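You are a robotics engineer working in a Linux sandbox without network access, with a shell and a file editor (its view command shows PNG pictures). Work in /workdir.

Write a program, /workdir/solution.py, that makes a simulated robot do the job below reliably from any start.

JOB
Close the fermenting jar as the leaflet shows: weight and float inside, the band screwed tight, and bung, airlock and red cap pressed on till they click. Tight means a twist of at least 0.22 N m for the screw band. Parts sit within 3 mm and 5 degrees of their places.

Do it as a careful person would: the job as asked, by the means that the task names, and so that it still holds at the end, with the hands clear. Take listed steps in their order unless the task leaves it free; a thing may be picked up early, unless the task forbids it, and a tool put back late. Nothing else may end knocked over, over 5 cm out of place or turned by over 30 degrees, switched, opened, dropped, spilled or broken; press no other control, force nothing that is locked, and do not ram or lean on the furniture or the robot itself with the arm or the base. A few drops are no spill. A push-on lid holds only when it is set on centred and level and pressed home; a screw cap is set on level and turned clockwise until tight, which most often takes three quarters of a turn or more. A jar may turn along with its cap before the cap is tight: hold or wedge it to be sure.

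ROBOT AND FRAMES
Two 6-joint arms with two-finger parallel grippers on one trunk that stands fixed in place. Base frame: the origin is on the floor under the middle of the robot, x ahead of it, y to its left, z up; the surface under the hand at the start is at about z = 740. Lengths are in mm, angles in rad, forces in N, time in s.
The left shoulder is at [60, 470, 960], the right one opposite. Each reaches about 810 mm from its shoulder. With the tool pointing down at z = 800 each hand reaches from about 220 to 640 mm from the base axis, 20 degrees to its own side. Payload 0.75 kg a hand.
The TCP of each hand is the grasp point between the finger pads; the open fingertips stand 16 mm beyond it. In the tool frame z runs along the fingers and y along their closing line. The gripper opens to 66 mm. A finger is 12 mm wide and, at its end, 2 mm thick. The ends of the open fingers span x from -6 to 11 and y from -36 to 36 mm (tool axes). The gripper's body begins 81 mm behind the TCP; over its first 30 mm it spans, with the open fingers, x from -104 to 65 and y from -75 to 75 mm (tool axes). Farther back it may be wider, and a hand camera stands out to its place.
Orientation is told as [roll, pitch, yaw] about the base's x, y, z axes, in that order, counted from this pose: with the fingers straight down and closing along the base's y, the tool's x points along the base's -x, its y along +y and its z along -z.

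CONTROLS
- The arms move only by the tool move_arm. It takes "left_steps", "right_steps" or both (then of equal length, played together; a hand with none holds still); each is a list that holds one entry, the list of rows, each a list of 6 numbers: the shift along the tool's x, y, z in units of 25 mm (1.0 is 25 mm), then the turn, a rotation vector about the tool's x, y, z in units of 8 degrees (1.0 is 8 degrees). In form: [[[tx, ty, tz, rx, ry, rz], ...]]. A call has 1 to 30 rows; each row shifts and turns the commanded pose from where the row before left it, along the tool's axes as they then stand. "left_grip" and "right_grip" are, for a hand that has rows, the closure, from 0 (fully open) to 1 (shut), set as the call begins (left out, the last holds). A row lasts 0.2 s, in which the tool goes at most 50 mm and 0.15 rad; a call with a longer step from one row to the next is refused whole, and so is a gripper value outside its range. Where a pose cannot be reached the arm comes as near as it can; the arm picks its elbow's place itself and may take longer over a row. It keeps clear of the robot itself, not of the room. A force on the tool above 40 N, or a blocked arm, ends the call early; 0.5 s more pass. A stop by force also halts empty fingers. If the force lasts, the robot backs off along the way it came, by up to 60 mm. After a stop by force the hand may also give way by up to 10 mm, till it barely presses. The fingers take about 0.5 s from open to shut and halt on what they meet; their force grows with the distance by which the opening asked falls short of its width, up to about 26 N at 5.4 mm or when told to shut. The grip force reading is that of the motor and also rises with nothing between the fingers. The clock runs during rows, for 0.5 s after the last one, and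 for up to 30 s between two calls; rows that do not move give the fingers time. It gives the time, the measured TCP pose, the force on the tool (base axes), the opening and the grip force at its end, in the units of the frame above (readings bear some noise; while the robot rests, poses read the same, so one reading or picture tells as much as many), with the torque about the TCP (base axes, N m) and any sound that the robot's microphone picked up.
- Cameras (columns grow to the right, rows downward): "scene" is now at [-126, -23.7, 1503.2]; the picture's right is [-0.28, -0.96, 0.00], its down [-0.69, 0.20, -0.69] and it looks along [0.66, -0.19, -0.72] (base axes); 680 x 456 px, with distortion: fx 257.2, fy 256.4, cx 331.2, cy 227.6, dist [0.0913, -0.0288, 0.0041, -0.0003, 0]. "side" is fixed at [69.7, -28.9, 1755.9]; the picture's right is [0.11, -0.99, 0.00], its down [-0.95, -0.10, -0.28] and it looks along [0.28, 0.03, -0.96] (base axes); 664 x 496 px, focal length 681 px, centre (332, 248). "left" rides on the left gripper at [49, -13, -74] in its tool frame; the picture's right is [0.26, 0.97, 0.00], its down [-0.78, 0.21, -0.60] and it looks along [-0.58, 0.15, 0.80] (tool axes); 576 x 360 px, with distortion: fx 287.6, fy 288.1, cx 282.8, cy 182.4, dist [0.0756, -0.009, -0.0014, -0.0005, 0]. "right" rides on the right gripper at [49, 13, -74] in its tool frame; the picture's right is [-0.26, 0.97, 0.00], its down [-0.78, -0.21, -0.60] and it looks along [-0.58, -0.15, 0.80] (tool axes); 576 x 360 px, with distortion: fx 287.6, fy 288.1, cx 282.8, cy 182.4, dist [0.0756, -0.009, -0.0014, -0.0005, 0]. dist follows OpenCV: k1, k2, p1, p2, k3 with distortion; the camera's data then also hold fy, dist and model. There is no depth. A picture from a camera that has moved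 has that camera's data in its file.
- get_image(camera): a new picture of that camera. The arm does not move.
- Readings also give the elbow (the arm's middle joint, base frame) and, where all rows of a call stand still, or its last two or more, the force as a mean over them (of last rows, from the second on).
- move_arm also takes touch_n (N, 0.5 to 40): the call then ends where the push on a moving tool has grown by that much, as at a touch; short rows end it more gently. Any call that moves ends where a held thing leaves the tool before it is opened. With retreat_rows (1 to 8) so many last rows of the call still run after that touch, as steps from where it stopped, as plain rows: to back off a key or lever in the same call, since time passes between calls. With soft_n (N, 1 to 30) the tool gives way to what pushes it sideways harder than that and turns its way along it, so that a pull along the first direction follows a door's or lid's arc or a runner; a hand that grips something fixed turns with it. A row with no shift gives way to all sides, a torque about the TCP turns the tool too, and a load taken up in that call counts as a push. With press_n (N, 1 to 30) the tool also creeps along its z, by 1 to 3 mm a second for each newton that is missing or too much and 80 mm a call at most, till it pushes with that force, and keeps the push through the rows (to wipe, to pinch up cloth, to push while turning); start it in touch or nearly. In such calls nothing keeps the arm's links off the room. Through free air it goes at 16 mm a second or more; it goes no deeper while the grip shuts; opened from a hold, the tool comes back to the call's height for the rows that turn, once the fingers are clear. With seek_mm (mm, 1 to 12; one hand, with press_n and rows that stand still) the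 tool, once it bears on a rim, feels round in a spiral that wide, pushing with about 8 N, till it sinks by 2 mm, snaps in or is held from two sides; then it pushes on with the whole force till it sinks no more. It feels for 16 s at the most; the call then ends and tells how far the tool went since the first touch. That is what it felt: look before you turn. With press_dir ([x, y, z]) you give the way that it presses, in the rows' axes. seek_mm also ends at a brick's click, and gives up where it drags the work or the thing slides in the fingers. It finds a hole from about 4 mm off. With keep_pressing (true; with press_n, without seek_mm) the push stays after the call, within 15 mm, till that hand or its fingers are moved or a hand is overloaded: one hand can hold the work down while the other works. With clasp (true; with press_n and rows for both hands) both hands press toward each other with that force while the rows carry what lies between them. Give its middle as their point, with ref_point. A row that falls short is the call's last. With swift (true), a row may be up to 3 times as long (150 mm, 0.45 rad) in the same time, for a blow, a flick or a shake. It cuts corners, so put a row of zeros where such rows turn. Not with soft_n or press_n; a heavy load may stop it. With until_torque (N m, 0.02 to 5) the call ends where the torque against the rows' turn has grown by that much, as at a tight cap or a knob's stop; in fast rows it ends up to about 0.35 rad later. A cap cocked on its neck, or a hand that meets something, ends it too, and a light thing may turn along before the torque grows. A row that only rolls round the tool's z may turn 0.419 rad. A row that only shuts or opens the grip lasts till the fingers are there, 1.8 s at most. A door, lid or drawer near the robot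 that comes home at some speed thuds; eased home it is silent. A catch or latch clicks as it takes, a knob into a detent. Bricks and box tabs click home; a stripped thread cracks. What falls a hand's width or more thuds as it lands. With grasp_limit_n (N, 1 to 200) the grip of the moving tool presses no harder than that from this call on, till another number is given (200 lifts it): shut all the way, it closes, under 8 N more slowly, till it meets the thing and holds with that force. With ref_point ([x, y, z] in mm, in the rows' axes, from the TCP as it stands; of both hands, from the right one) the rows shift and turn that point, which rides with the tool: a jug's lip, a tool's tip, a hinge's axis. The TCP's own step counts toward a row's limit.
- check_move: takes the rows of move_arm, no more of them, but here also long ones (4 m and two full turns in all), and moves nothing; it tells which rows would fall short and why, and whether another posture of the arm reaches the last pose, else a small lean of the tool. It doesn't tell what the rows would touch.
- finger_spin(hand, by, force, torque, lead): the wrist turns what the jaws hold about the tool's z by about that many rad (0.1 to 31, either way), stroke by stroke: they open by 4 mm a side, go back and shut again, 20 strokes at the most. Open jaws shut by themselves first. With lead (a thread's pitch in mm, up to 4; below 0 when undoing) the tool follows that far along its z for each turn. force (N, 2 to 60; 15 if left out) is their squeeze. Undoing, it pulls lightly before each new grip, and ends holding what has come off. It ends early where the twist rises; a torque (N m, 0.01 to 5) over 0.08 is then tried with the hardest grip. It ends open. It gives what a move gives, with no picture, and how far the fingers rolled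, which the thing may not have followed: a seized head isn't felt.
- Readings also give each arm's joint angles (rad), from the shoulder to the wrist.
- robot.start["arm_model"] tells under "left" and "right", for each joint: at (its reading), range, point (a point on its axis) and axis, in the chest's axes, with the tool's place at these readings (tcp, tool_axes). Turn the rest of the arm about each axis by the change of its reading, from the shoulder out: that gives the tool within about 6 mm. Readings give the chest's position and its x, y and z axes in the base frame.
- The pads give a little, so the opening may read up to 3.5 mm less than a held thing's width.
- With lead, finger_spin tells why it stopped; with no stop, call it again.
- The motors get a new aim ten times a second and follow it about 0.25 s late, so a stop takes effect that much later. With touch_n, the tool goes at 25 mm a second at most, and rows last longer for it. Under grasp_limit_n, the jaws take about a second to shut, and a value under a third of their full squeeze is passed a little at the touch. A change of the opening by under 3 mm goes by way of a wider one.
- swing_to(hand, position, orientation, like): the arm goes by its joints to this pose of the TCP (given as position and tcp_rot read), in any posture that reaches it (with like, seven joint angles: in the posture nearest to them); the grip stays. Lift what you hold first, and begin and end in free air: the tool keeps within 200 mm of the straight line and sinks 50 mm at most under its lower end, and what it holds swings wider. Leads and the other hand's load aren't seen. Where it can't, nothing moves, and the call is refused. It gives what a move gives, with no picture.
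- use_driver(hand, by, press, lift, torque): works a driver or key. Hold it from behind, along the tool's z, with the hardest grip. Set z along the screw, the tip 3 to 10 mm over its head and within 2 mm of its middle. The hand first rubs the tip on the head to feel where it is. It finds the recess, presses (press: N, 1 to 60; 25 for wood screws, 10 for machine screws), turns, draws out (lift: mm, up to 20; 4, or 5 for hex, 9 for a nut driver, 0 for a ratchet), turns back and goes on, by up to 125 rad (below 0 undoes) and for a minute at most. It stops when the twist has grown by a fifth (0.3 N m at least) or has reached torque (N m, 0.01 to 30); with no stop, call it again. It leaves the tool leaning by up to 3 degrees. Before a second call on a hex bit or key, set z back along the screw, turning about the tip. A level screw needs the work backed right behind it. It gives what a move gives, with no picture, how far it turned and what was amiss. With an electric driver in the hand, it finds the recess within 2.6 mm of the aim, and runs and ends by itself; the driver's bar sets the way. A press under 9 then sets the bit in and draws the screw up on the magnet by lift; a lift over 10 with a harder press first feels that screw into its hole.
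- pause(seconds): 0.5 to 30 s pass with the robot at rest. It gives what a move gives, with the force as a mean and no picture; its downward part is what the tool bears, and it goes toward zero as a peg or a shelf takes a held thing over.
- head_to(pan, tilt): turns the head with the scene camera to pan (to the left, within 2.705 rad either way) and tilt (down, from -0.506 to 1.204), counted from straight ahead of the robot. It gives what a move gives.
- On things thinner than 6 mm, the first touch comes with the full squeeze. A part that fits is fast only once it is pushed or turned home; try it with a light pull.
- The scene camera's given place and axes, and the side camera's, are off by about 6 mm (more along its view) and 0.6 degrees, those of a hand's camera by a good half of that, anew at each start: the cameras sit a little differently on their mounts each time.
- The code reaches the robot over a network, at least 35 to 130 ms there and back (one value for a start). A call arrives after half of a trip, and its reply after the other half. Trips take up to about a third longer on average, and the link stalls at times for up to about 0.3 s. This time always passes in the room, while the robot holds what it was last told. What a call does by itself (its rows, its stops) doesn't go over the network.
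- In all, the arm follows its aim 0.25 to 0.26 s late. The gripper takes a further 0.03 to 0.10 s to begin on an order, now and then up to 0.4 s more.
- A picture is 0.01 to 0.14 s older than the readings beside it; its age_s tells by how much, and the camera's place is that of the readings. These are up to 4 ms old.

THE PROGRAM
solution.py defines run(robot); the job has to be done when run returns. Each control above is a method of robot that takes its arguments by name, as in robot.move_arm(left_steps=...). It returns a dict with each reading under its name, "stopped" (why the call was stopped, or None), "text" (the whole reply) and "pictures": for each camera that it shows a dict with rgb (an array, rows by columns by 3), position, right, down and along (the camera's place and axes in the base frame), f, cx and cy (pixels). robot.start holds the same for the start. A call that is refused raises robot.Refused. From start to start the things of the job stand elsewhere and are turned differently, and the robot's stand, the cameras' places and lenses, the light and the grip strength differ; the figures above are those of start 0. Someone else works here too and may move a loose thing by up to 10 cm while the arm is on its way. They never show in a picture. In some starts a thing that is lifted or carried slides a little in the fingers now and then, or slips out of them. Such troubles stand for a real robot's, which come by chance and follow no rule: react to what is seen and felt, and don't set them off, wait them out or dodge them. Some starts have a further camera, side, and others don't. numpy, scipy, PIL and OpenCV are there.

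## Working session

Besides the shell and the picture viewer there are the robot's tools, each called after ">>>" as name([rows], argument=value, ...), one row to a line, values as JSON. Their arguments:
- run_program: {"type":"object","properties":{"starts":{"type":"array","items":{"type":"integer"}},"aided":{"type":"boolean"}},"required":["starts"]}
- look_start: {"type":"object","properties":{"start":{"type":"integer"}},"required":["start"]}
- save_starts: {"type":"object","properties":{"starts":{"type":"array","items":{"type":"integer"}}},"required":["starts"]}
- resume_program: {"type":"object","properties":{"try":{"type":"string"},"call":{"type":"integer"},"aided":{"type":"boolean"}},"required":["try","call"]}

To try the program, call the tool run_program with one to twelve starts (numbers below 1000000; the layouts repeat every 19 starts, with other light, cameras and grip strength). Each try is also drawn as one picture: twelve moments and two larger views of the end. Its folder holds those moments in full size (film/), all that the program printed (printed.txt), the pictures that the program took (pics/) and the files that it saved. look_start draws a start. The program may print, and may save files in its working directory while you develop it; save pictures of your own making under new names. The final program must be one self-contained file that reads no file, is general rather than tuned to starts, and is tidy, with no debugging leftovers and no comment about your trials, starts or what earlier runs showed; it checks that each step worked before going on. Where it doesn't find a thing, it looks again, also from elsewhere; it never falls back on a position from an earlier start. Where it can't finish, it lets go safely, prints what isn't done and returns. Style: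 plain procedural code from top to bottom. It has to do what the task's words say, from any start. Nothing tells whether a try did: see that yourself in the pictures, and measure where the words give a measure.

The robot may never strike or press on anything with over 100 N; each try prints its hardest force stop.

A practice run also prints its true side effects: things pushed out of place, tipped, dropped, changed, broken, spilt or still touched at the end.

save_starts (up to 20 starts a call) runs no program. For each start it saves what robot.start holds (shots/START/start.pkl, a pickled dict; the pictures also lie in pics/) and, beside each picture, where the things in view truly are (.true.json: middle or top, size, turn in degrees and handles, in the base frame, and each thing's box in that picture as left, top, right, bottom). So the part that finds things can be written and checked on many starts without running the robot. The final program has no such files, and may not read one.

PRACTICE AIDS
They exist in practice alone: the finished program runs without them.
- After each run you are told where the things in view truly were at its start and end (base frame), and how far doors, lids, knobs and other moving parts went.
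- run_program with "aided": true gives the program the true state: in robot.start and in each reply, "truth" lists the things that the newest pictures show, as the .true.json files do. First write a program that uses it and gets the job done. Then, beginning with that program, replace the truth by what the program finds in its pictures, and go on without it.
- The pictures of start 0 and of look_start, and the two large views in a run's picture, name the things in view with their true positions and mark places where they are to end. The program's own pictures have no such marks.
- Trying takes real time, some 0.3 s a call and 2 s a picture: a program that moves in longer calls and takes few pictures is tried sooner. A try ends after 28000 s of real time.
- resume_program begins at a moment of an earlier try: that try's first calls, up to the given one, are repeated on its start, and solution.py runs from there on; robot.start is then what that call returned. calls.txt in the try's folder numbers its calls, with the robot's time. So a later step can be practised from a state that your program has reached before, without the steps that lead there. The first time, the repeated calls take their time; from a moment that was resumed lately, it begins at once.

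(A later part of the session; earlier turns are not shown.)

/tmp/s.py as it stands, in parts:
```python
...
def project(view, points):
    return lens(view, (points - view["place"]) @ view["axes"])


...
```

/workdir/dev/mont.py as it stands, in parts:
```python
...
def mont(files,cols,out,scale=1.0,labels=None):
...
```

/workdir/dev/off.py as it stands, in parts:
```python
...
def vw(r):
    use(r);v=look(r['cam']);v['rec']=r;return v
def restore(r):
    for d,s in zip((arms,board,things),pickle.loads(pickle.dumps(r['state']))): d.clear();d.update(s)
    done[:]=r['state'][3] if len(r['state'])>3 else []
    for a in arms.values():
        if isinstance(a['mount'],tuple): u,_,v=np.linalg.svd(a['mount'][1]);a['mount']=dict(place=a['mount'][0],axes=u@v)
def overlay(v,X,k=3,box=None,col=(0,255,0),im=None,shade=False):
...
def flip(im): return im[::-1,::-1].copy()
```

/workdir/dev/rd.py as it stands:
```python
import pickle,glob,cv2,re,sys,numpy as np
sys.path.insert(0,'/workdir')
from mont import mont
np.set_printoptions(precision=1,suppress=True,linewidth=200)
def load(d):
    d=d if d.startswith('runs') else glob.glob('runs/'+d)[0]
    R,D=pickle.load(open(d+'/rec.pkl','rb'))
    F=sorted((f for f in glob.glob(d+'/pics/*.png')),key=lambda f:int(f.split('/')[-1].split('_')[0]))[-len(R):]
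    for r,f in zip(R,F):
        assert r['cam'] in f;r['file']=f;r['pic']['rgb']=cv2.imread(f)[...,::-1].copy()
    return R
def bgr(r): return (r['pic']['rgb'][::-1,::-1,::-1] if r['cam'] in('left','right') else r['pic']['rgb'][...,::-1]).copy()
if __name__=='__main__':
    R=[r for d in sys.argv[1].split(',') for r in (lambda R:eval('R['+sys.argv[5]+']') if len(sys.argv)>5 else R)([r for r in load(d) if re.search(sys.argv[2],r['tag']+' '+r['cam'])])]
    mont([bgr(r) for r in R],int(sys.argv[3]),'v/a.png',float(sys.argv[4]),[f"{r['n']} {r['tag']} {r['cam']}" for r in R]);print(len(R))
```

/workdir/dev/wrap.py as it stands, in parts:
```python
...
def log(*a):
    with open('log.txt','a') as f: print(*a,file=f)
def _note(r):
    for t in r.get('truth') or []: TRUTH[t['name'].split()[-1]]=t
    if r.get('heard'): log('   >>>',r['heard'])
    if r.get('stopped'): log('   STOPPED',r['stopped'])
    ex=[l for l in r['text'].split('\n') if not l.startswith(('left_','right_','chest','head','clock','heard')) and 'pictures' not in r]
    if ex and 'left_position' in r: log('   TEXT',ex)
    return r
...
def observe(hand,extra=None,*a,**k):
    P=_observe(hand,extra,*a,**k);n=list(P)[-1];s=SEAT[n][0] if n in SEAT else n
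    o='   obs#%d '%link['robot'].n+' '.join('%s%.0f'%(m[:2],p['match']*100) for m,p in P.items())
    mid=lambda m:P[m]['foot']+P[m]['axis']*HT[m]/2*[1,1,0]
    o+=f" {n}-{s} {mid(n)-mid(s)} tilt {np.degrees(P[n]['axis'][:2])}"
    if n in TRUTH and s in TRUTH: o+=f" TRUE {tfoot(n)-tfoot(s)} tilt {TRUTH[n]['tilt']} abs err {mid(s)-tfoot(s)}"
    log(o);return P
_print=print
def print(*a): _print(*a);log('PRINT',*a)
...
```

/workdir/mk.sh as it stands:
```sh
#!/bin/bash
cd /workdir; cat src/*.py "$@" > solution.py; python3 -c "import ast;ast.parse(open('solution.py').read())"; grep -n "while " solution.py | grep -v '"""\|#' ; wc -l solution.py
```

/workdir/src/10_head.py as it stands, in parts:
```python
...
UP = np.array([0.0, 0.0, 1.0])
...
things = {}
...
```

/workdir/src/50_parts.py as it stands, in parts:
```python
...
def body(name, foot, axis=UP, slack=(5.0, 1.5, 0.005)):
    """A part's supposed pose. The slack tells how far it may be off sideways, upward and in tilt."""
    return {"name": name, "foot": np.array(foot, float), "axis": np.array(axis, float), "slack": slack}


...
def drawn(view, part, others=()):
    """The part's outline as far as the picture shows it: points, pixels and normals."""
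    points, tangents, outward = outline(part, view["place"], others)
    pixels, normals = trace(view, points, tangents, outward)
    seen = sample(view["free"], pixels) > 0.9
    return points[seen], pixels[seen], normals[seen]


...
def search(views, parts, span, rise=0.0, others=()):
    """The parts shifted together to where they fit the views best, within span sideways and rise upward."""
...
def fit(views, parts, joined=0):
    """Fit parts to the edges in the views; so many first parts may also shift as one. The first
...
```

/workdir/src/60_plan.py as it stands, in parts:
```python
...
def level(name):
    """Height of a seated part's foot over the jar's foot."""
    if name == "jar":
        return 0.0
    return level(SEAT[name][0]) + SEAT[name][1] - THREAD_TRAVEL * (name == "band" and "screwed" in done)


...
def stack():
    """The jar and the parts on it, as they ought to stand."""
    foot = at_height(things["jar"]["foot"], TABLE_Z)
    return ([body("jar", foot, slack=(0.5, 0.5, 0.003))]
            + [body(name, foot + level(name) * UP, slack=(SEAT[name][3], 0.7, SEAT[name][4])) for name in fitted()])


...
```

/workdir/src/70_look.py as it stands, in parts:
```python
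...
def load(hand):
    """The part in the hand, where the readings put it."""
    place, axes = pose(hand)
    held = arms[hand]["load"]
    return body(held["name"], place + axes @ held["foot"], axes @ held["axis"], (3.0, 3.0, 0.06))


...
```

>>> run_program(starts=[0,8,5], aided=true)

```text
start 0: the program crashed; ended at 3 s after 2 calls; force stops 0; side effects: none; picture: runs/036_start0/film.png
truly, at the start (base frame, mm): fermenting jar middle [335.0, 107.0, 807.0], turned -3.0 degrees; pickling weight middle [290.0, -25.0, 771.0], turned -90.0 degrees; airlock lid middle [370.0, -25.0, 767.0], turned -90.0 degrees; airlock float middle [285.0, -85.0, 779.0], turned -90.0 degrees; screw band middle [365.0, -110.0, 767.0], turned -90.0 degrees; rubber bung middle [288.0, -264.0, 752.0], turned 42.0 degrees; airlock middle [438.0, 141.0, 778.0], turned -114.0 degrees; airlock cap middle [290.0, -198.0, 764.0], turned -90.0 degrees; airlock parts board middle [330.0, -110.0, 749.0], turned -90.0 degrees; fermenting jar leaflet middle [638.0, 130.0, 873.0], turned -93.0 degrees
truly, at the end (base frame, mm): fermenting jar middle [335.0, 107.0, 807.0], turned -3.0 degrees; pickling weight middle [290.0, -25.0, 771.0], turned -90.0 degrees; airlock lid middle [370.0, -25.0, 767.0], turned -90.0 degrees; airlock float middle [285.0, -85.0, 779.0], turned -90.0 degrees; screw band middle [365.0, -110.0, 767.0], turned -90.0 degrees; rubber bung middle [288.0, -264.0, 752.0], turned 42.0 degrees; airlock middle [438.0, 141.0, 778.0], turned -114.0 degrees; airlock cap middle [290.0, -198.0, 764.0], turned -90.0 degrees; shipping label middle [445.0, 770.0, 815.0], turned -90.0 degrees; airlock parts board middle [330.0, -110.0, 749.0],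 turned -90.0 degrees
Traceback (most recent call last):
  File "solution.py", line 1315, in run
    try: _run(_R(robot))
         ~~~~^^^^^^^^^^^
  File "solution.py", line 1231, in run
    get_bearings()
    ~~~~~~~~~~~~^^
  File "solution.py", line 1292, in g
    if enter: TAG.append(name+' '+' '.join(x for x in a if isinstance(x,str)));log(clock(),'#%d'%link['robot'].n,name,*map(_short,a))
                                                                               ~~~^^^^^^^^^^^^^^^^^^^^^^^^^^^^^^^^^^^^^^^^^^^^^^^^^^^
  File "solution.py", line 1259, in log
    with open('log.txt','a') as f: print(*a,file=f)
                                   ~~~~~^^^^^^^^^^^
TypeError: print() got an unexpected keyword argument 'file'

During handling of the above exception, another exception occurred:

Traceback (most recent call last):
  File "solution.py", line 1316, in run
    except BaseException: log(traceback.format_exc());raise
                          ~~~^^^^^^^^^^^^^^^^^^^^^^^^
  File "solution.py", line 1259, in log
    with open('log.txt','a') as f: print(*a,file=f)
                                   ~~~~~^^^^^^^^^^^
TypeError: print() got an unexpected keyword argument 'file'

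During handling of the above exception, another exception occurred:

Traceback (most recent call last):
  File "solution.py", line 1317, in run
    finally: log('END',clock(),'real %.0f'%(time.time()-T0));faulthandler.cancel_dump_traceback_later();pickle.dump((REC,DRV),open('rec.pkl','wb'))
             ~~~^^^^^^^^^^^^^^^^^^^^^^^^^^^^^^^^^^^^^^^^^^^^
  File "solution.py", line 1259, in log
    with open('log.txt','a') as f: print(*a,file=f)
                                   ~~~~~^^^^^^^^^^^
TypeError: print() got an unexpected keyword argument 'file'

start 8: the program crashed; ended at 3 s after 2 calls; force stops 0; side effects: none; picture: runs/036_start8/film.png
truly, at the start (base frame, mm): fermenting jar middle [403.0, 103.0, 807.0], turned 56.0 degrees; pickling weight middle [325.0, -20.0, 771.0], turned -91.0 degrees; airlock lid middle [404.0, -22.0, 767.0], turned -91.0 degrees; airlock float middle [318.0, -79.0, 779.0], turned -91.0 degrees; screw band middle [397.0, -106.0, 767.0], turned -91.0 degrees; rubber bung middle [508.0, -113.0, 752.0], turned -28.0 degrees; airlock middle [485.0, -299.0, 778.0], turned 49.0 degrees; airlock cap middle [320.0, -193.0, 764.0], turned -91.0 degrees; airlock parts board middle [362.0, -106.0, 749.0], turned -91.0 degrees
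truly, at the end (base frame, mm): fermenting jar middle [403.0, 103.0, 807.0], turned 56.0 degrees; pickling weight middle [325.0, -20.0, 771.0], turned -91.0 degrees; airlock lid middle [404.0, -22.0, 767.0], turned -91.0 degrees; airlock float middle [318.0, -79.0, 779.0], turned -91.0 degrees; screw band middle [397.0, -106.0, 767.0], turned -91.0 degrees; rubber bung middle [508.0, -113.0, 752.0], turned -28.0 degrees; airlock middle [485.0, -299.0, 778.0], turned 49.0 degrees; airlock cap middle [320.0, -193.0, 764.0], turned -91.0 degrees; shipping label middle [545.0, 720.0, 815.0], turned -90.0 degrees
Traceback (most recent call last):
  File "solution.py", line 1315, in run
    try: _run(_R(robot))
         ~~~~^^^^^^^^^^^
  File "solution.py", line 1231, in run
    get_bearings()
    ~~~~~~~~~~~~^^
  File "solution.py", line 1292, in g
    if enter: TAG.append(name+' '+' '.join(x for x in a if isinstance(x,str)));log(clock(),'#%d'%link['robot'].n,name,*map(_short,a))
                                                                               ~~~^^^^^^^^^^^^^^^^^^^^^^^^^^^^^^^^^^^^^^^^^^^^^^^^^^^
  File "solution.py", line 1259, in log
    with open('log.txt','a') as f: print(*a,file=f)
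                                   ~~~~~^^^^^^^^^^^
TypeError: print() got an unexpected keyword argument 'file'

During handling of the above exception, another exception occurred:

Traceback (most recent call last):
  File "solution.py", line 1316, in run
    except BaseException: log(traceback.format_exc());raise
                          ~~~^^^^^^^^^^^^^^^^^^^^^^^^
  File "solution.py", line 1259, in log
    with open('log.txt','a') as f: print(*a,file=f)
                                   ~~~~~^^^^^^^^^^^
TypeError: print() got an unexpected keyword argument 'file'

During handling of the above exception, another exception occurred:

Traceback (most recent call last):
  File "solution.py", line 1317, in run
    finally: log('END',clock(),'real %.0f'%(time.time()-T0));faulthandler.cancel_dump_traceback_later();pickle.dump((REC,DRV),open('rec.pkl','wb'))
             ~~~^^^^^^^^^^^^^^^^^^^^^^^^^^^^^^^^^^^^^^^^^^^^
  File "solution.py", line 1259, in log
    with open('log.txt','a') as f: print(*a,file=f)
                                   ~~~~~^^^^^^^^^^^
TypeError: print() got an unexpected keyword argument 'file'

start 5: the program crashed; ended at 3 s after 2 calls; force stops 0; side effects: none; picture: runs/036_start5/film.png
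truly, at the start (base frame, mm): fermenting jar middle [434.0, 244.0, 807.0], turned 171.0 degrees; pickling weight middle [345.0, -95.0, 771.0], turned -89.0 degrees; airlock lid middle [425.0, -93.0, 767.0], turned -89.0 degrees; airlock float middle [341.0, -155.0, 779.0], turned -89.0 degrees; screw band middle [422.0, -178.0, 767.0], turned -89.0 degrees; rubber bung middle [291.0, -12.0, 752.0], turned -144.0 degrees; airlock middle [436.0, 142.0, 778.0], turned 38.0 degrees; airlock cap middle [349.0, -268.0, 764.0], turned -89.0 degrees; airlock parts board middle [387.0, -179.0, 749.0], turned -89.0 degrees; fermenting jar leaflet middle [667.0, 113.0, 873.0], turned -107.0 degrees
truly, at the end (base frame, mm): fermenting jar middle [434.0, 244.0, 807.0], turned 171.0 degrees; pickling weight middle [345.0, -95.0, 771.0], turned -89.0 degrees; airlock lid middle [425.0, -93.0, 767.0], turned -89.0 degrees; airlock float middle [341.0, -155.0, 779.0], turned -89.0 degrees; screw band middle [422.0, -178.0, 767.0], turned -89.0 degrees; rubber bung middle [291.0, -12.0, 752.0], turned -144.0 degrees; airlock middle [436.0, 142.0, 778.0], turned 38.0 degrees; airlock cap middle [349.0, -268.0, 764.0], turned -89.0 degrees; airlock parts board middle [387.0, -179.0, 749.0], turned -89.0 degrees; shipping label middle [495.0, 720.0, 815.0], turned -90.0 degrees; label feeder middle [521.0, 720.0, 777.0], turned -90.0 degrees
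Traceback (most recent call last):
  File "solution.py", line 1315, in run
    try: _run(_R(robot))
         ~~~~^^^^^^^^^^^
  File "solution.py", line 1231, in run
    get_bearings()
    ~~~~~~~~~~~~^^
  File "solution.py", line 1292, in g
    if enter: TAG.append(name+' '+' '.join(x for x in a if isinstance(x,str)));log(clock(),'#%d'%link['robot'].n,name,*map(_short,a))
                                                                               ~~~^^^^^^^^^^^^^^^^^^^^^^^^^^^^^^^^^^^^^^^^^^^^^^^^^^^
  File "solution.py", line 1259, in log
    with open('log.txt','a') as f: print(*a,file=f)
                                   ~~~~~^^^^^^^^^^^
TypeError: print() got an unexpected keyword argument 'file'

During handling of the above exception, another exception occurred:

Traceback (most recent call last):
  File "solution.py", line 1316, in run
    except BaseException: log(traceback.format_exc());raise
                          ~~~^^^^^^^^^^^^^^^^^^^^^^^^
  File "solution.py", line 1259, in log
    with open('log.txt','a') as f: print(*a,file=f)
                                   ~~~~~^^^^^^^^^^^
TypeError: print() got an unexpected keyword argument 'file'

During handling of the above exception, another exception occurred:

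Traceback (most recent call last):
  File "solution.py", line 1317, in run
    finally: log('END',clock(),'real %.0f'%(time.time()-T0));faulthandler.cancel_dump_traceback_later();pickle.dump((REC,DRV),open('rec.pkl','wb'))
             ~~~^^^^^^^^^^^^^^^^^^^^^^^^^^^^^^^^^^^^^^^^^^^^
  File "solution.py", line 1259, in log
    with open('log.txt','a') as f: print(*a,file=f)
                                   ~~~~~^^^^^^^^^^^
TypeError: print() got an unexpected keyword argument 'file'
```

```bash
cd /workdir && python3 - <<'EOF'
s=open('dev/wrap.py').read()
s=s.replace("as f: print(*a,file=f)","as f: _print(*a,file=f)").replace("log(traceback.format_exc());raise","log(traceback.format_exc())")
s=s.replace("    for t in r.get('truth') or []: TRUTH[t['name'].split()[-1]]=t","    for t in r.get('truth') or []:\n        if t['name'].split()[0] in('fermenting','pickling','airlock','screw','rubber'): TRUTH[t['name'].split()[-1]]=t")
open('dev/wrap.py','w').write(s)
EOF
./mk.sh dev/wrap.py
```

```text
4:then fits each part while the camera of the other hand watches from the side.
1318 solution.py
```

>>> run_program(starts=[8,5], aided=true)

```text
start 8: the program ran to its end; ended at 491 s after 313 calls; force stops 0; side effects: none; picture: runs/037_start8/film.png
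truly, at the start (base frame, mm): fermenting jar middle [403.0, 103.0, 807.0], turned 56.0 degrees; pickling weight middle [325.0, -20.0, 771.0], turned -91.0 degrees; airlock lid middle [404.0, -22.0, 767.0], turned -91.0 degrees; airlock float middle [318.0, -79.0, 779.0], turned -91.0 degrees; screw band middle [397.0, -106.0, 767.0], turned -91.0 degrees; rubber bung middle [508.0, -113.0, 752.0], turned -28.0 degrees; airlock middle [485.0, -299.0, 778.0], turned 49.0 degrees; airlock cap middle [320.0, -193.0, 764.0], turned -91.0 degrees; airlock parts board middle [362.0, -106.0, 749.0], turned -91.0 degrees
truly, at the end (base frame, mm): fermenting jar middle [403.0, 120.0, 807.0], turned -40.0 degrees; pickling weight middle [402.0, 119.0, 852.0], turned -169.0 degrees; airlock lid middle [403.0, 120.0, 878.0], turned 166.0 degrees; airlock float middle [318.0, -79.0, 779.0], turned -91.0 degrees; screw band middle [403.0, 120.0, 871.0], turned 88.0 degrees; rubber bung middle [557.0, -99.0, 752.0], turned -160.0 degrees; airlock middle [485.0, -299.0, 778.0], turned 49.0 degrees; airlock cap middle [320.0, -193.0, 764.0], turned -91.0 degrees; airlock parts board middle [362.0, -106.0, 749.0], turned -91.0 degrees; fermenting jar leaflet middle [711.0, 171.0, 873.0], turned -106.0 degrees; shipping label middle [545.0, 720.0, 815.0], turned -90.0 degrees
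lid: the lid was held up over its seat
bung: the bung is not where it was
bung: the bung is not where it was

start 5: the program ran to its end; ended at 358 s after 254 calls; force stops 0; side effects: fj band is still touched; picture: runs/037_start5/film.png
truly, at the start (base frame, mm): fermenting jar middle [434.0, 244.0, 807.0], turned 171.0 degrees; pickling weight middle [345.0, -95.0, 771.0], turned -89.0 degrees; airlock lid middle [425.0, -93.0, 767.0], turned -89.0 degrees; airlock float middle [341.0, -155.0, 779.0], turned -89.0 degrees; screw band middle [422.0, -178.0, 767.0], turned -89.0 degrees; rubber bung middle [291.0, -12.0, 752.0], turned -144.0 degrees; airlock middle [436.0, 142.0, 778.0], turned 38.0 degrees; airlock cap middle [349.0, -268.0, 764.0], turned -89.0 degrees; airlock parts board middle [387.0, -179.0, 749.0], turned -89.0 degrees; fermenting jar leaflet middle [667.0, 113.0, 873.0], turned -107.0 degrees
truly, at the end (base frame, mm): fermenting jar middle [418.0, 70.0, 807.0], turned 154.0 degrees; pickling weight middle [418.0, 70.0, 852.0], turned -60.0 degrees; airlock lid middle [419.0, 69.0, 878.0], turned -80.0 degrees; airlock float middle [341.0, -155.0, 779.0], turned -89.0 degrees; screw band middle [430.0, 60.0, 908.0], turned -68.0 degrees; rubber bung middle [291.0, -12.0, 752.0], turned -144.0 degrees; airlock middle [436.0, 142.0, 778.0], turned 38.0 degrees; airlock cap middle [349.0, -268.0, 764.0], turned -89.0 degrees; fermenting jar leaflet middle [667.0, 113.0, 873.0], turned -107.0 degrees; airlock parts board middle [387.0, -179.0, 749.0], turned -89.0 degrees
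weight: the weight sits [ 1.8 -2.2  0.4] mm off its place
band: the band was held up over its seat
band: the band was held up over its seat
```

```bash
cd /workdir; for d in runs/037*; do echo == $d; cut -c1-200 $d/log.txt | head -150; done
```

```text
== runs/037_start5
3 #2 get_bearings
48 #30 survey ({} {} {} {})
48 #30 arrange_jar
      best_place -> ([420.   68.  738.6] left 0.50) [0]
48 #30 pick left jar 0.50
      settle left -> True [1]
      lower left -> 0.10 [3] [ 0.   2.2 -0.7]
      grip left 0 200 -> 56.90 [1]
      lower left -> 1.49 [4] [-6.6  9.2 -1.8]
86 #47 let_go left
      grip left 66 -> 66.00 [1]
91 #50 do_step weight
91 #50 pick left weight 0.45
      settle left -> True [1]
      lower left -> 0.66 [2] [ 1.8 -3.4 -0.9]
      grip left 0 200 -> 13.30 [1]
104 #60 bring_over left weight
   obs#65 ja65 we64 weight-jar [-23.5  23.9 170.7] tilt [-0.7 -0.3] TRUE [-24.  24. 168.] tilt 0 abs err [ 1.5  2.  -1.7]
      settle left -> True [1]
      settle left -> True [6]
   obs#75 ja79 we71 weight-jar [  0.4   0.2 139.7] tilt [-0.7  0.4] TRUE [  0.   0. 136.] tilt 2 abs err [ 1.8  2.2 -1.2]
      settle left -> True [2]
      lower left -> 1.56 [14] [-2.6  2.  -0.3]
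143 #91 let_go left
      grip left 30 -> 26.90 [1]
147 #94 check_seated left weight weight
   obs#97 ja77 we83 weight-jar [ 1.8 -2.3 99.4] tilt [ 0.1 -0.2] TRUE [ 1. -1. 99.] tilt 0 abs err [2.2 2.3 0.2]
PRINT weight: the weight sits [ 1.8 -2.2  0.4] mm off its place
149 #97 clear_hands
157 #99 do_step weight
157 #99 pick left weight 0.15
      settle left -> True [1]
      lower left -> 0.98 [4] [-8.9  8.1  4.2]
      grip left 0 200 -> 13.30 [1]
172 #110 bring_over left weight
   obs#114 ja65 we82 weight-jar [-21.9  25.6 168. ] tilt [-1.9 -0.6] TRUE [-23.  26. 165.] tilt 0 abs err [ 1.4  1.9 -1.1]
      settle left -> True [1]
      settle left -> True [1]
   obs#119 ja79 we76 weight-jar [  0.3   0.4 137.9] tilt [-0.6  1.9] TRUE [ -1.   1. 135.] tilt 2 abs err [ 1.   2.  -0.6]
      settle left -> True [0]
      lower left -> 0.04 [14] [ 1.5 -2.4 -0.8]
199 #133 let_go left
      grip left 30 -> 26.30 [1]
204 #136 check_seated left weight weight
   obs#139 ja72 we82 weight-jar [ 0.  -0.2 98.9] tilt [-1.2  0. ] TRUE [ 0.  0. 99.] tilt 0 abs err [2.8 1.5 1. ]
205 #139 do_step lid
205 #139 pick right lid 0.60
      settle right -> True [1]
      lower right -> -1.15 [2] [-3.7 -2.3  2.7]
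      grip right 0 200 -> 22.80 [1]
221 #149 bring_over right lid
   obs#154 ja64 we82 li67 lid-jar [-19.  -26.4 165.2] tilt [0.4 0.1] TRUE [-19. -27. 166.] tilt 0 abs err [ 1.   0.5 -0.6]
      settle right -> True [1]
      settle right -> True [1]
   obs#159 ja68 we83 li60 lid-jar [ -1.5  -0.4 139.7] tilt [-0.5 -0.6] TRUE [ -1.  -2. 141.] tilt 1 abs err [ 1.6 -0.  -0.2]
      settle right -> True [1]
      lower right -> -0.29 [2] [-6.5 -8.5 -2.1]
237 #162 let_go right
      grip right 40 -> 39.80 [1]
241 #164 check_seated right lid lid
   obs#167 ja66 we81 li72 lid-jar [  0.4   0.1 127.3] tilt [-0.3 -0.3] TRUE [  0.  -1. 129.] tilt 0 abs err [1.3 0.6 0.1]
242 #167 do_step band
242 #167 pick right band 0.50
      settle right -> False [8]
      lower right -> -1.46 [3] [-3.  -0.6 -3.8]
      grip right 0 200 -> 61.90 [1]
264 #184 bring_over right band
   obs#188 ja64 we79 li59 ba81 band-lid [-20.5 -27.6  40.4] tilt [-0.4 -0.3] TRUE [-21. -27.  40.] tilt 0 abs err [ 1.4  2.  -1.5]
      settle right -> True [1]
      settle right -> True [1]
   obs#193 ja67 we78 li61 ba66 band-lid [-2.4  1.8 12.9] tilt [-0.6 -0.5] TRUE [ 1.  1. 14.] tilt 0 abs err [4.7 0.4 0.2]
      settle right -> True [2]
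      lower right -> 8.73 [5] [-2.7 -2.2  3.1]
PRINT band: the band was held up over its seat
285 #202 clear_hands
285 #202 put_back right
      settle right -> True [1]
      lower right -> 1.25 [7] [-1.8 -1.3  2.1]
301 #213 let_go right
      grip right 66 -> 66.00 [1]
312 #218 do_step band
312 #218 pick right band 0.50
      settle right -> True [1]
      lower right -> 0.68 [3] [-1.9 -1.4  0.4]
      grip right 0 200 -> 62.00 [1]
326 #228 bring_over right band
   obs#233 ja66 we74 li70 ba85 band-lid [-16.8 -31.9  45.3] tilt [2.4 2.3] TRUE [-18. -31.  43.] tilt 4 abs err [ 0.6  1.8 -1.4]
      settle right -> True [1]
      settle right -> True [1]
   obs#238 ja71 we79 li56 ba71 band-lid [-3.4  1.6 12.4] tilt [-0.6 -0.5] TRUE [-1.  0. 13.] tilt 0 abs err [ 3.2 -0.3 -1.6]
      settle right -> False [8]
      lower right -> 8.40 [7] [-3.4 -1.3  1.4]
PRINT band: the band was held up over its seat
END 358 real 550
== runs/037_start8
3 #2 get_bearings
48 #30 survey ({} {} {} {})
48 #30 arrange_jar
      best_place -> ([406.6 100.8 738.9] None None) [0]
48 #30 do_step weight
48 #30 pick left weight 0.25
      settle left -> True [1]
      lower left -> -2.20 [6] [-1.   1.1  2.1]
      grip left 0 200 -> 13.40 [1]
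80 #44 bring_over left weight
   obs#49 ja65 we71 weight-jar [-21.5  22.4 169.9] tilt [-0.5 -0.5] TRUE [-22.  23. 167.] tilt 1 abs err [ 2.7 -2.  -1.5]
      settle left -> True [1]
      settle left -> True [2]
   obs#55 ja66 we75 weight-jar [  0.1  -0.3 140.4] tilt [-0.7  0.6] TRUE [  0.   0. 136.] tilt 3 abs err [ 2.6 -2.5 -1.7]
      settle left -> True [2]
      lower left -> 1.47 [10] [ 2.  -1.4  1.6]
109 #67 let_go left
      grip left 30 -> 24.30 [1]
118 #70 check_seated left weight weight
   obs#73 ja70 we86 weight-jar [ 1.5 -1.1 98.9] tilt [ 0.3 -0.3] TRUE [ 0. -1. 99.] tilt 0 abs err [ 2.5 -2.9  0. ]
119 #73 do_step lid
119 #73 pick right lid 0.60
      settle right -> True [2]
      lower right -> -0.47 [5] [-1.  -1.3  4.2]
      grip right 0 200 -> 22.70 [1]
140 #88 bring_over right lid
   obs#93 ja61 we91 li65 lid-jar [-20.2 -28.3 162. ] tilt [ 0.5 -0.4] TRUE [-20. -29. 162.] tilt 1 abs err [ 3.2 -4.1  0.3]
      settle right -> True [1]
      settle right -> True [7]
   obs#104 ja67 we80 li67 lid-jar [ -0.4   0.4 139.6] tilt [-0.1 -0. ] TRUE [  1.  -1. 141.] tilt 0 abs err [ 4.3 -4.6  0.6]
      settle right -> True [4]
      lower right -> 4.74 [4] [4.3 6.4 2.3]
PRINT lid: the lid was held up over its seat
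169 #113 clear_hands
169 #113 put_back right
      settle right -> True [2]
      lower right -> 1.54 [8] [ 6.8  8.3 -2.6]
185 #125 let_go right
      grip right 40 -> 39.70 [1]
197 #130 do_step lid
197 #130 pick right lid 0.60
      settle right -> True [2]
      lower right -> -0.37 [2] [-6.1 -6.1  1.4]
      grip right 0 200 -> 21.80 [1]
213 #141 bring_over right lid
   obs#146 ja63 we87 li70 lid-jar [-17.5 -29.2 166. ] tilt [-0.1  0.3] TRUE [-17. -30. 167.] tilt 0 abs err [ 3.1 -4.   0.7]
      settle right -> True [1]
      settle right -> True [2]
   obs#152 ja66 we74 li68 lid-jar [ -1.   -0.2 137.1] tilt [-0.1 -0.6] TRUE [  0.  -1. 138.] tilt 1 abs err [ 3.8 -4.7  0.9]
      settle right -> True [6]
      lower right -> 0.09 [2] [-4.2 -6.3  0.2]
235 #160 let_go right
      grip right 40 -> 39.70 [1]
238 #162 check_seated right lid lid
   obs#165 ja67 we80 li58 lid-jar [ -0.3   0.4 127.7] tilt [-0.6 -0.2] TRUE [  0.   0. 129.] tilt 0 abs err [ 3.5 -3.9  0.6]
239 #165 do_step band
239 #165 pick right band 0.60
      settle right -> True [1]
      lower right -> -0.38 [3] [-1.2 -1.8 -1.4]
      grip right 0 200 -> 62.40 [1]
253 #175 bring_over right band
   obs#179 ja67 we83 li56 ba81 band-lid [-16.8 -29.6  39.9] tilt [-0.1 -0.1] TRUE [-17. -30.  40.] tilt 0 abs err [ 3.3 -3.4 -0.4]
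      settle right -> True [1]
      settle right -> True [1]
   obs#184 ja66 we80 li67 ba83 band-lid [ 0.1  0.5 13.4] tilt [ 0.  -0.3] TRUE [ 0.  0. 14.] tilt 0 abs err [ 3.1 -4.  -0. ]
      settle right -> True [4]
      lower right -> -0.50 [6] [-3.4 -5.4  0.7]
274 #194 let_go right
      grip right 66 -> 65.90 [1]
278 #197 check_seated right band band
   obs#200 ja64 we81 li64 ba85 band-lid [-0.3  0.6 -2.5] tilt [-0.2 -0.8] TRUE [-1.  0. -2.] tilt 0 abs err [ 2.7 -2.9 -0.2]
279 #200 do_step screwed
279 #200 over_band left -2.90 66.00
   obs#205 ja80 we80 li50 ba73 band-lid [-0.7  0.1 -2.4] tilt [-0.1 -0.1] TRUE [-1.  0. -2.] tilt 0 abs err [ 4.2 -4.2 -1.5]
      settle left -> True [3]
      lower left -> -1.33 [0] [-4.   3.  -1.2]
      grip left 0 -> 62.40 [1]
      twist left 0.41 10 -> 0.02 [1] [ 4.6 -4.7 11.1]
      twist left 0.41 10 -> 0.06 [1] [-1.1  0.4 12.8]
      twist left 0.41 10 -> 0.06 [1] [-1.5  0.9 12.2]
      twist left 0.41 10 -> 0.06 [1] [-2.5  2.2 13.3]
      twist left 0.41 10 -> 0.10 [1] [-1.8  1.4 12.1]
      twist left 0.41 10 -> 0.06 [1] [ 6.7 -6.6 14.8]
      twist left 0.41 10 -> 0.10 [1] [ 2.5 -2.7 11.3]
      twist left 0.41 10 -> 0.04 [1] [ 2.9 -3.1 10.8]
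      twist left 0.41 10 -> 0.02 [1] [-6.8  5.2  9.1]
      twist left 0.41 10 -> 0.07 [1] [-2.   0.7  8.6]
      twist left 0.41 10 -> 0.09 [1] [-0.1 -0.5 10.9]
      twist left 0.41 10 -> 0.03 [1] [-0.8  1.3  9.7]
      twist left 0.41 10 -> 0.05 [1] [-1.3  0.9  9.3]
      twist left 0.41 10 -> 0.04 [1] [-6.5  5.6  8.5]
      twist left 0.00 0 -> 0.01 [1] [-5.   3.4 -0.5]
      grip left 66.00 -> 65.90 [1]
330 #228 over_band left -2.90 66.00
   obs#233 ja73 we72 li46 ba81 band-lid [-0.6 -0.3 -4.1] tilt [ 0.1 -0.5] TRUE [ 0.  0. -5.] tilt 0 abs err [ 4.8 -4.5 -2.1]
      settle left -> True [6]
      lower left -> -0.29 [0] [ 6.2 -7.  -1.5]
      grip left 0 -> 62.70 [1]
      twist left 0.41 10 -> 0.05 [1] [ 2.9 -4.6  8. ]
      twist left 0.41 10 -> 0.04 [1] [ 4.4 -4.6  9.9]
      twist left 0.41 10 -> 0.10 [1] [ 1.4 -1.4  9.6]
      twist left 0.41 10 -> 0.03 [1] [-0.9 -0.1  7.5]
      twist left 0.41 10 -> 0.04 [1] [-3.5  4.1  6.1]
      twist left 0.41 10 -> 0.03 [1] [-0.7 -0.8  6.7]
      twist left 0.41 10 -> 0.15 [1] [ 2.6 -3.4  8.6]
      twist left 0.41 10 -> 0.12 [1] [-3.2  2.7  5.9]
      twist left 0.41 10 -> 0.12 [1] [ 3.4 -1.4  8.1]
      twist left 0.41 10 -> 0.23 [1] [ 3.5 -3.8 10.8]
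      twist left 0.00 0 -> 0.03 [1] [ 5.  -6.5  0.9]
      grip left 66.00 -> 65.90 [1]
378 #255 do_step tight
378 #255 over_band left 0.00 50
   obs#259 ja77 we67 li44 ba64 band-lid [-0.1  0.6 -7.6] tilt [0.1 0.1] TRUE [ 0.  0. -7.] tilt 0 abs err [ 3.3 -3.6 -0.6]
      settle left -> True [2]
      lower left -> 4.35 [7] [ 7.7 -7.4  7.1]
      twist left 0.00 24 -> 0.02 [1] [ 7.5 -7.6 24.8]
      twist left 0.25 24 -> 0.32 [1] [ 2.  -1.3 25.3]
      twist left 0.00 28 -> -0.02 [1] [ 4.5 -5.1 29.7]
      twist left 0.25 28 -> 0.38 [1] [ 1.8 -1.5 28.9]
      twist left 0.00 0 -> -0.06 [1] [-3.8  3.9 -3.5]
404 #275 do_step bung
404 #275 pick right bung 0.70
PRINT bung: the bung is not where it was
408 #278 clear_hands
417 #281 survey ()
485 #310 arrange_jar
      best_place -> ([407.5 117.4 741.5] None None) [0]
485 #310 do_step bung
485 #310 pick right bung 0.80
PRINT bung: the bung is not where it was
END 491 real 770
```

```bash
cd /workdir && cat > dev/ov.py <<'EOF'
# python3 dev/ov.py run:n[,run:n...]  overlays of the observe() that ended at call n (or single pick look)
exec(open('dev/off.py').read())
HT=dict(jar=135,weight=26,lid=18,band=18,bung=24,airlock=76,float=41,cap=12)
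_c={}
def rec(d):
    if d not in _c: _c[d]={r['n']:r for r in load_run(d)}
    return _c[d]
def tfoot(r,n): t=r['truth'][n];return np.array([*t['centre'][:2],t['foot_top_z'][0]])
def redo(d,n):
    global look
    R=rec(d);r=R[n];restore(r);tag=r['tag'].split()
    if tag[0]=='pick':
        V=[vw(r)];m=tag[2];return V,fit(V,search(V,[body(m,things[m]['foot'],things[m]['axis'])],12))
    V=[vw(R[n-1]),vw(r)];h=V[0]['hand'];ex=None
    if tag[0]=='bring_over': ex=load(h)
    if tag[0]=='check_seated': ex=body(tag[2],things['jar']['foot']+level(tag[2])*UP,UP,(3,3,.06))
    it=iter(V);L=look;look=lambda h:next(it)
    try: return V,list(observe(h,ex).values())
    except RuntimeError as e: print(e);return V,stack()+[ex]*(ex is not None)
    finally: look=L
COL=[(0,255,0),(255,0,255),(0,0,255),(255,255,0)]
if __name__=='__main__':
    I=[];N=[];B=int(sys.argv[2]) if len(sys.argv)>2 else 440
    for a in sys.argv[1].split(','):
        if ':' in a: d,a=a.split(':')
        V,P=redo(d,int(a));print(a,[(p['name'],round(p.get('match',0),2)) for p in P])
        for v in V:
            c=P[-1]['foot']+[0,0,float(sys.argv[4]) if len(sys.argv)>4 else 0];k=max(1,int(round(B/(float(sys.argv[3]) if len(sys.argv)>3 else 100)/288*np.linalg.norm(v['place']-c))));im=None
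            for i,p in enumerate(P): im=overlay(v,drawn(v,p,P)[0],k,col=COL[(len(P)-1-i)%4],im=im)
            m=project(v,c)*k;I.append(flip(cv2.getRectSubPix(im,(B,B),(float(m[0]),float(m[1])))));N.append(f"{d[4:]}:{a} {v['hand']}")
    mont(I,1800//B,'v/a.png',1,N)
EOF
python3 dev/ov.py 037_start5:52,75,97,159,193,037_start8:278,313,104
```

```text
Traceback (most recent call last):
  File "/workdir/dev/ov.py", line 26, in <module>
    V,P=redo(d,int(a));print(a,[(p['name'],round(p.get('match',0),2)) for p in P])
        ~~~~^^^^^^^^^^
  File "/workdir/dev/ov.py", line 11, in redo
    R=rec(d);r=R[n];restore(r);tag=r['tag'].split()
               ~^^^
KeyError: 52
```

View /workdir/v/a.png

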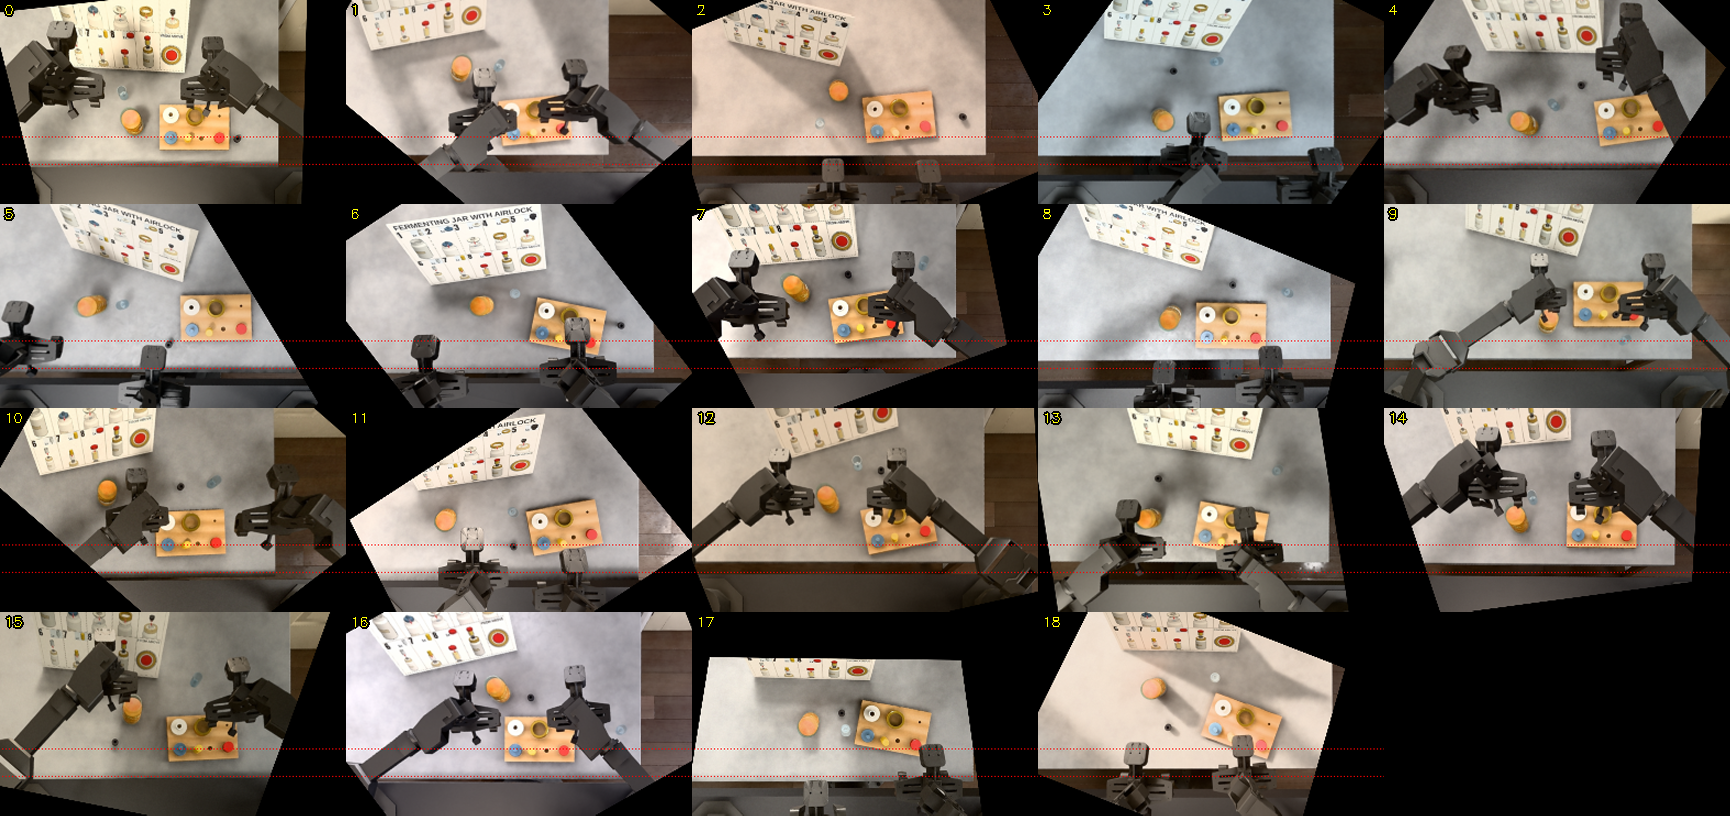

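```bash
cd /workdir && rm -f v/a.png; sed -i 's/R=rec(d);r=R\[n\];restore/R=rec(d);n=min(k for k in R if k>=n);r=R[n];restore/' dev/ov.py; python3 dev/ov.py 037_start5:52,75,97,159,193,037_start8:278,313,131
```

```text
52 [('weight', np.float64(0.75))]
75 [('jar', np.float64(0.79)), ('weight', np.float64(0.71))]
97 [('jar', np.float64(0.78)), ('weight', np.float64(0.84))]
159 [('jar', np.float64(0.68)), ('weight', np.float64(0.83)), ('lid', np.float64(0.6))]
193 [('jar', np.float64(0.67)), ('weight', np.float64(0.78)), ('lid', np.float64(0.61)), ('band', np.float64(0.66))]
278 [('bung', np.float64(0.24))]
313 [('bung', np.float64(0.29))]
131 [('lid', np.float64(0.66))]
```

View /workdir/v/a.png

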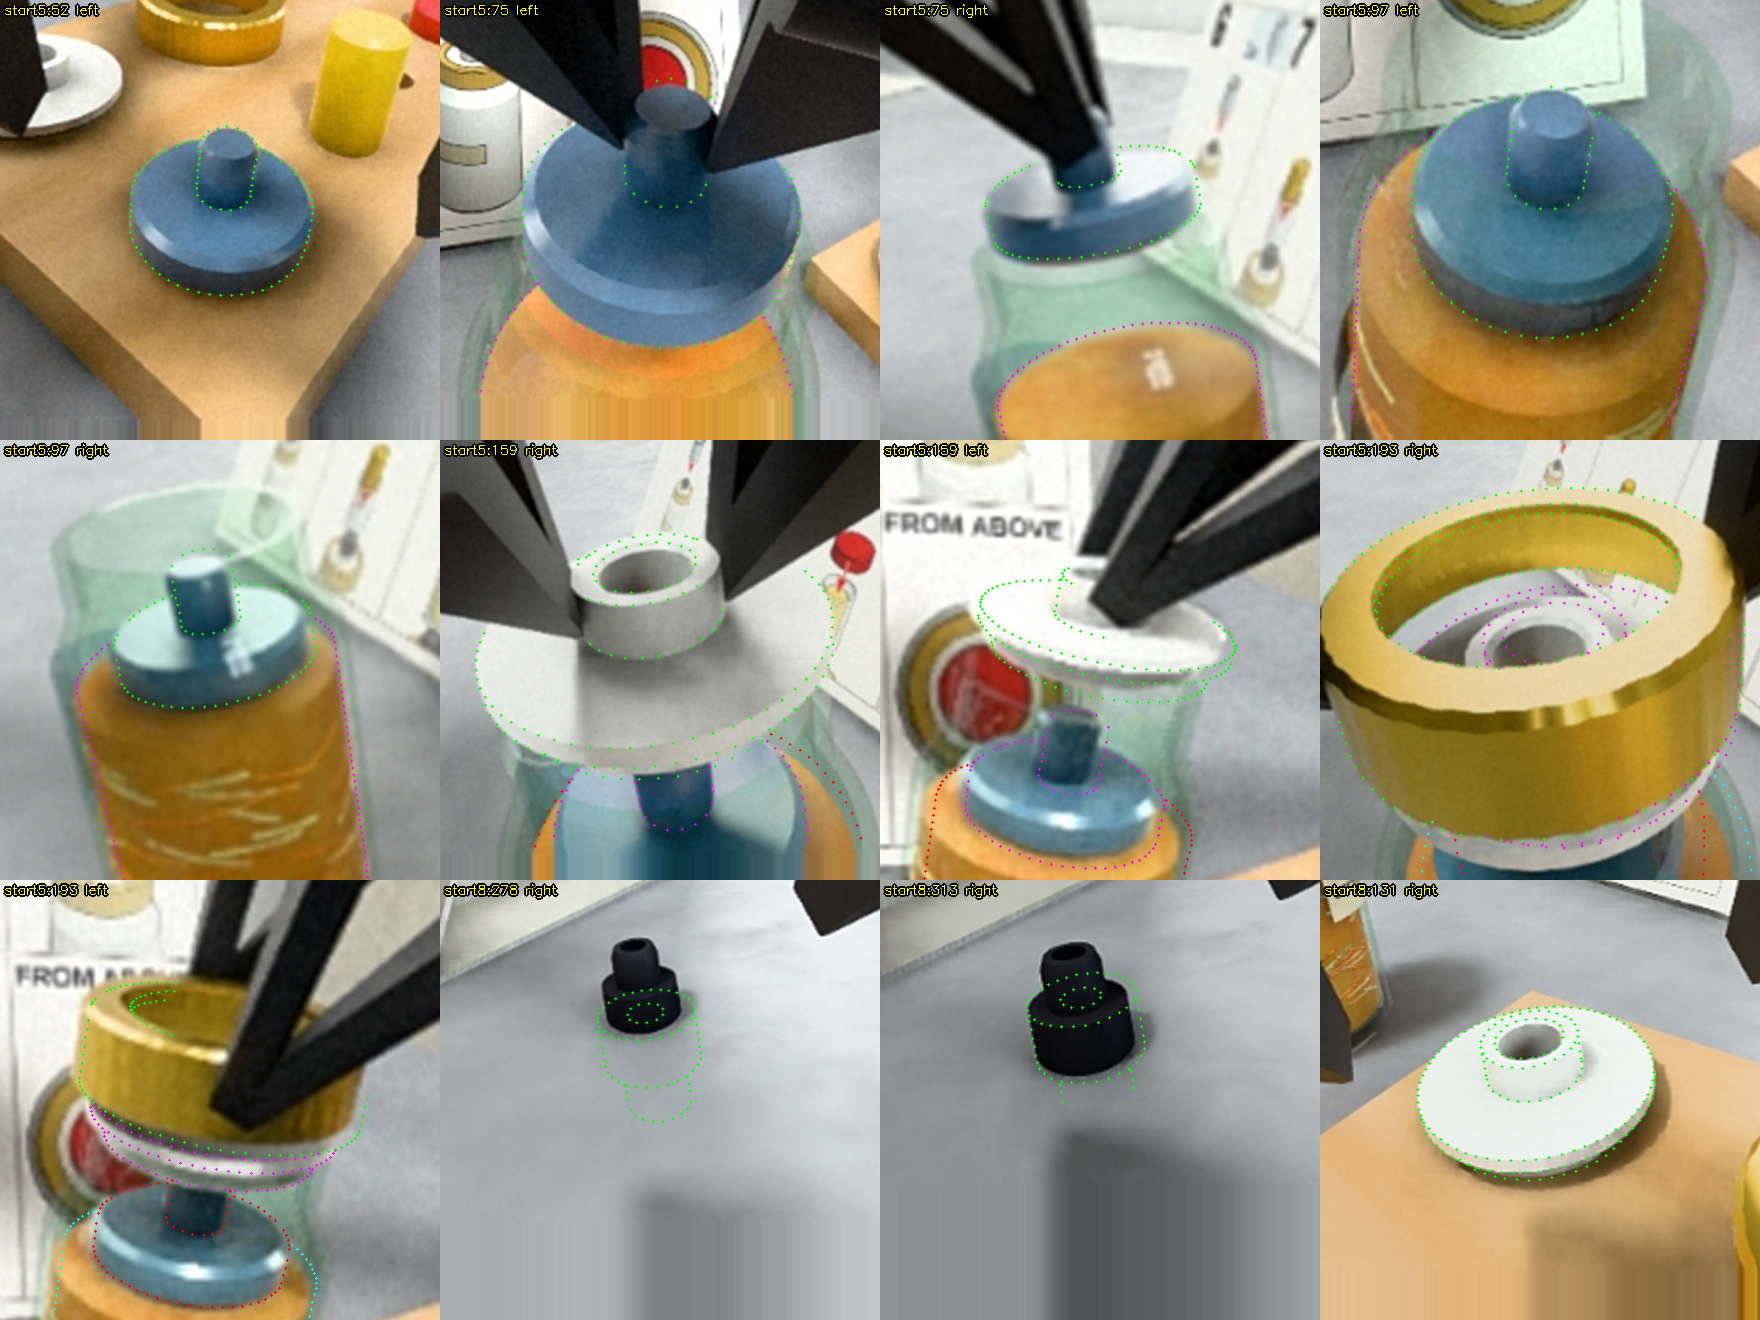

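```bash
cd /workdir && cat > dev/hist.py <<'EOF'
import pickle,sys,glob
for d in sorted(glob.glob('runs/'+sys.argv[1])):
    R,D=pickle.load(open(d+'/rec.pkl','rb'))
    for n in sys.argv[2].split(','):
        last=None;o=[]
        for r in R:
            t=r['truth'].get(n)
            if t and (k:=([int(x) for x in t['centre']],t['tilt']))!=last: o.append(f"#{r['n']} {k[0]} t{k[1]}");last=k
        print(d[5:],n,*o,sep='; ')
EOF
python3 dev/hist.py 037_start8 bung,jar; python3 - <<'EOF'
import pickle
R,D=pickle.load(open('/workdir/runs/037_start8/rec.pkl','rb'))
for r in R:
    if 255<r['n']<285: print(r['n'],r['tag'],r['cam'],r['truth']['bung'],r['last']['right_position'],r['last']['left_position'])
import json,glob
for s in range(19):
    T={}
    for f in glob.glob(f'/workdir/shots/{s}/pics/*.true.json'):
        d=json.load(open(f))
        for t in (d if isinstance(d,list) else d['things']): T[t['name']]=t
    print(s,[(k,v['tilt']) for k,v in T.items() if v.get('tilt')],end=' ')
EOF
sed -n 272,282p runs/037_start8/calls.txt | cut -c1-200
```

```text
037_start8; bung; #4 [508, -113, 752] t0; #278 [557, -99, 752] t180
037_start8; jar; #4 [403, 103, 807] t0; #72 [403, 104, 807] t0; #199 [404, 102, 807] t0; #232 [403, 103, 807] t0; #258 [400, 114, 807] t0; #278 [403, 120, 807] t0
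258 over_band left left {'name': 'rubber bung', 'centre': [508.0, -113.0, 752.0], 'size': [24.0, 24.0, 24.0], 'yaw': -28.0, 'tilt': 0, 'foot_top_z': [740.0, 764.0]} [282.5, -105.7, 938.0] [406.9, 109.0, 919.7]
259 over_band left right {'name': 'rubber bung', 'centre': [508.0, -113.0, 752.0], 'size': [24.0, 24.0, 24.0], 'yaw': -28.0, 'tilt': 0, 'foot_top_z': [740.0, 764.0]} [282.5, -105.7, 938.0] [406.9, 109.0, 919.7]
278 pick right bung right {'name': 'rubber bung', 'centre': [557.0, -99.0, 752.0], 'size': [24.0, 24.0, 24.0], 'yaw': -160.0, 'tilt': 180, 'foot_top_z': [740.0, 764.0]} [483.0, -146.7, 809.2] [403.5, 128.1, 923.4]
283 survey  left {'name': 'rubber bung', 'centre': [557.0, -99.0, 752.0], 'size': [24.0, 24.0, 24.0], 'yaw': -160.0, 'tilt': 180, 'foot_top_z': [740.0, 764.0]} [327.0, -425.2, 1060.1] [317.9, 182.3, 1001.6]
0 [] 1 [] 2 [] 3 [] 4 [] 5 [] 6 [] 7 [] 8 [] 9 [] 10 [] 11 [] 12 [] 13 [] 14 [] 15 [] 16 [] 17 [] 18 [] 272 399.6 s move_arm
273 401.6 s move_arm
274 402.9 s move_arm
275 404.1 s move_arm
276 406.3 s move_arm
277 407.9 s move_arm
278 408.0 s get_image
279 411.6 s move_arm
280 413.2 s move_arm
281 417.1 s move_arm
282 419.9 s move_arm
```

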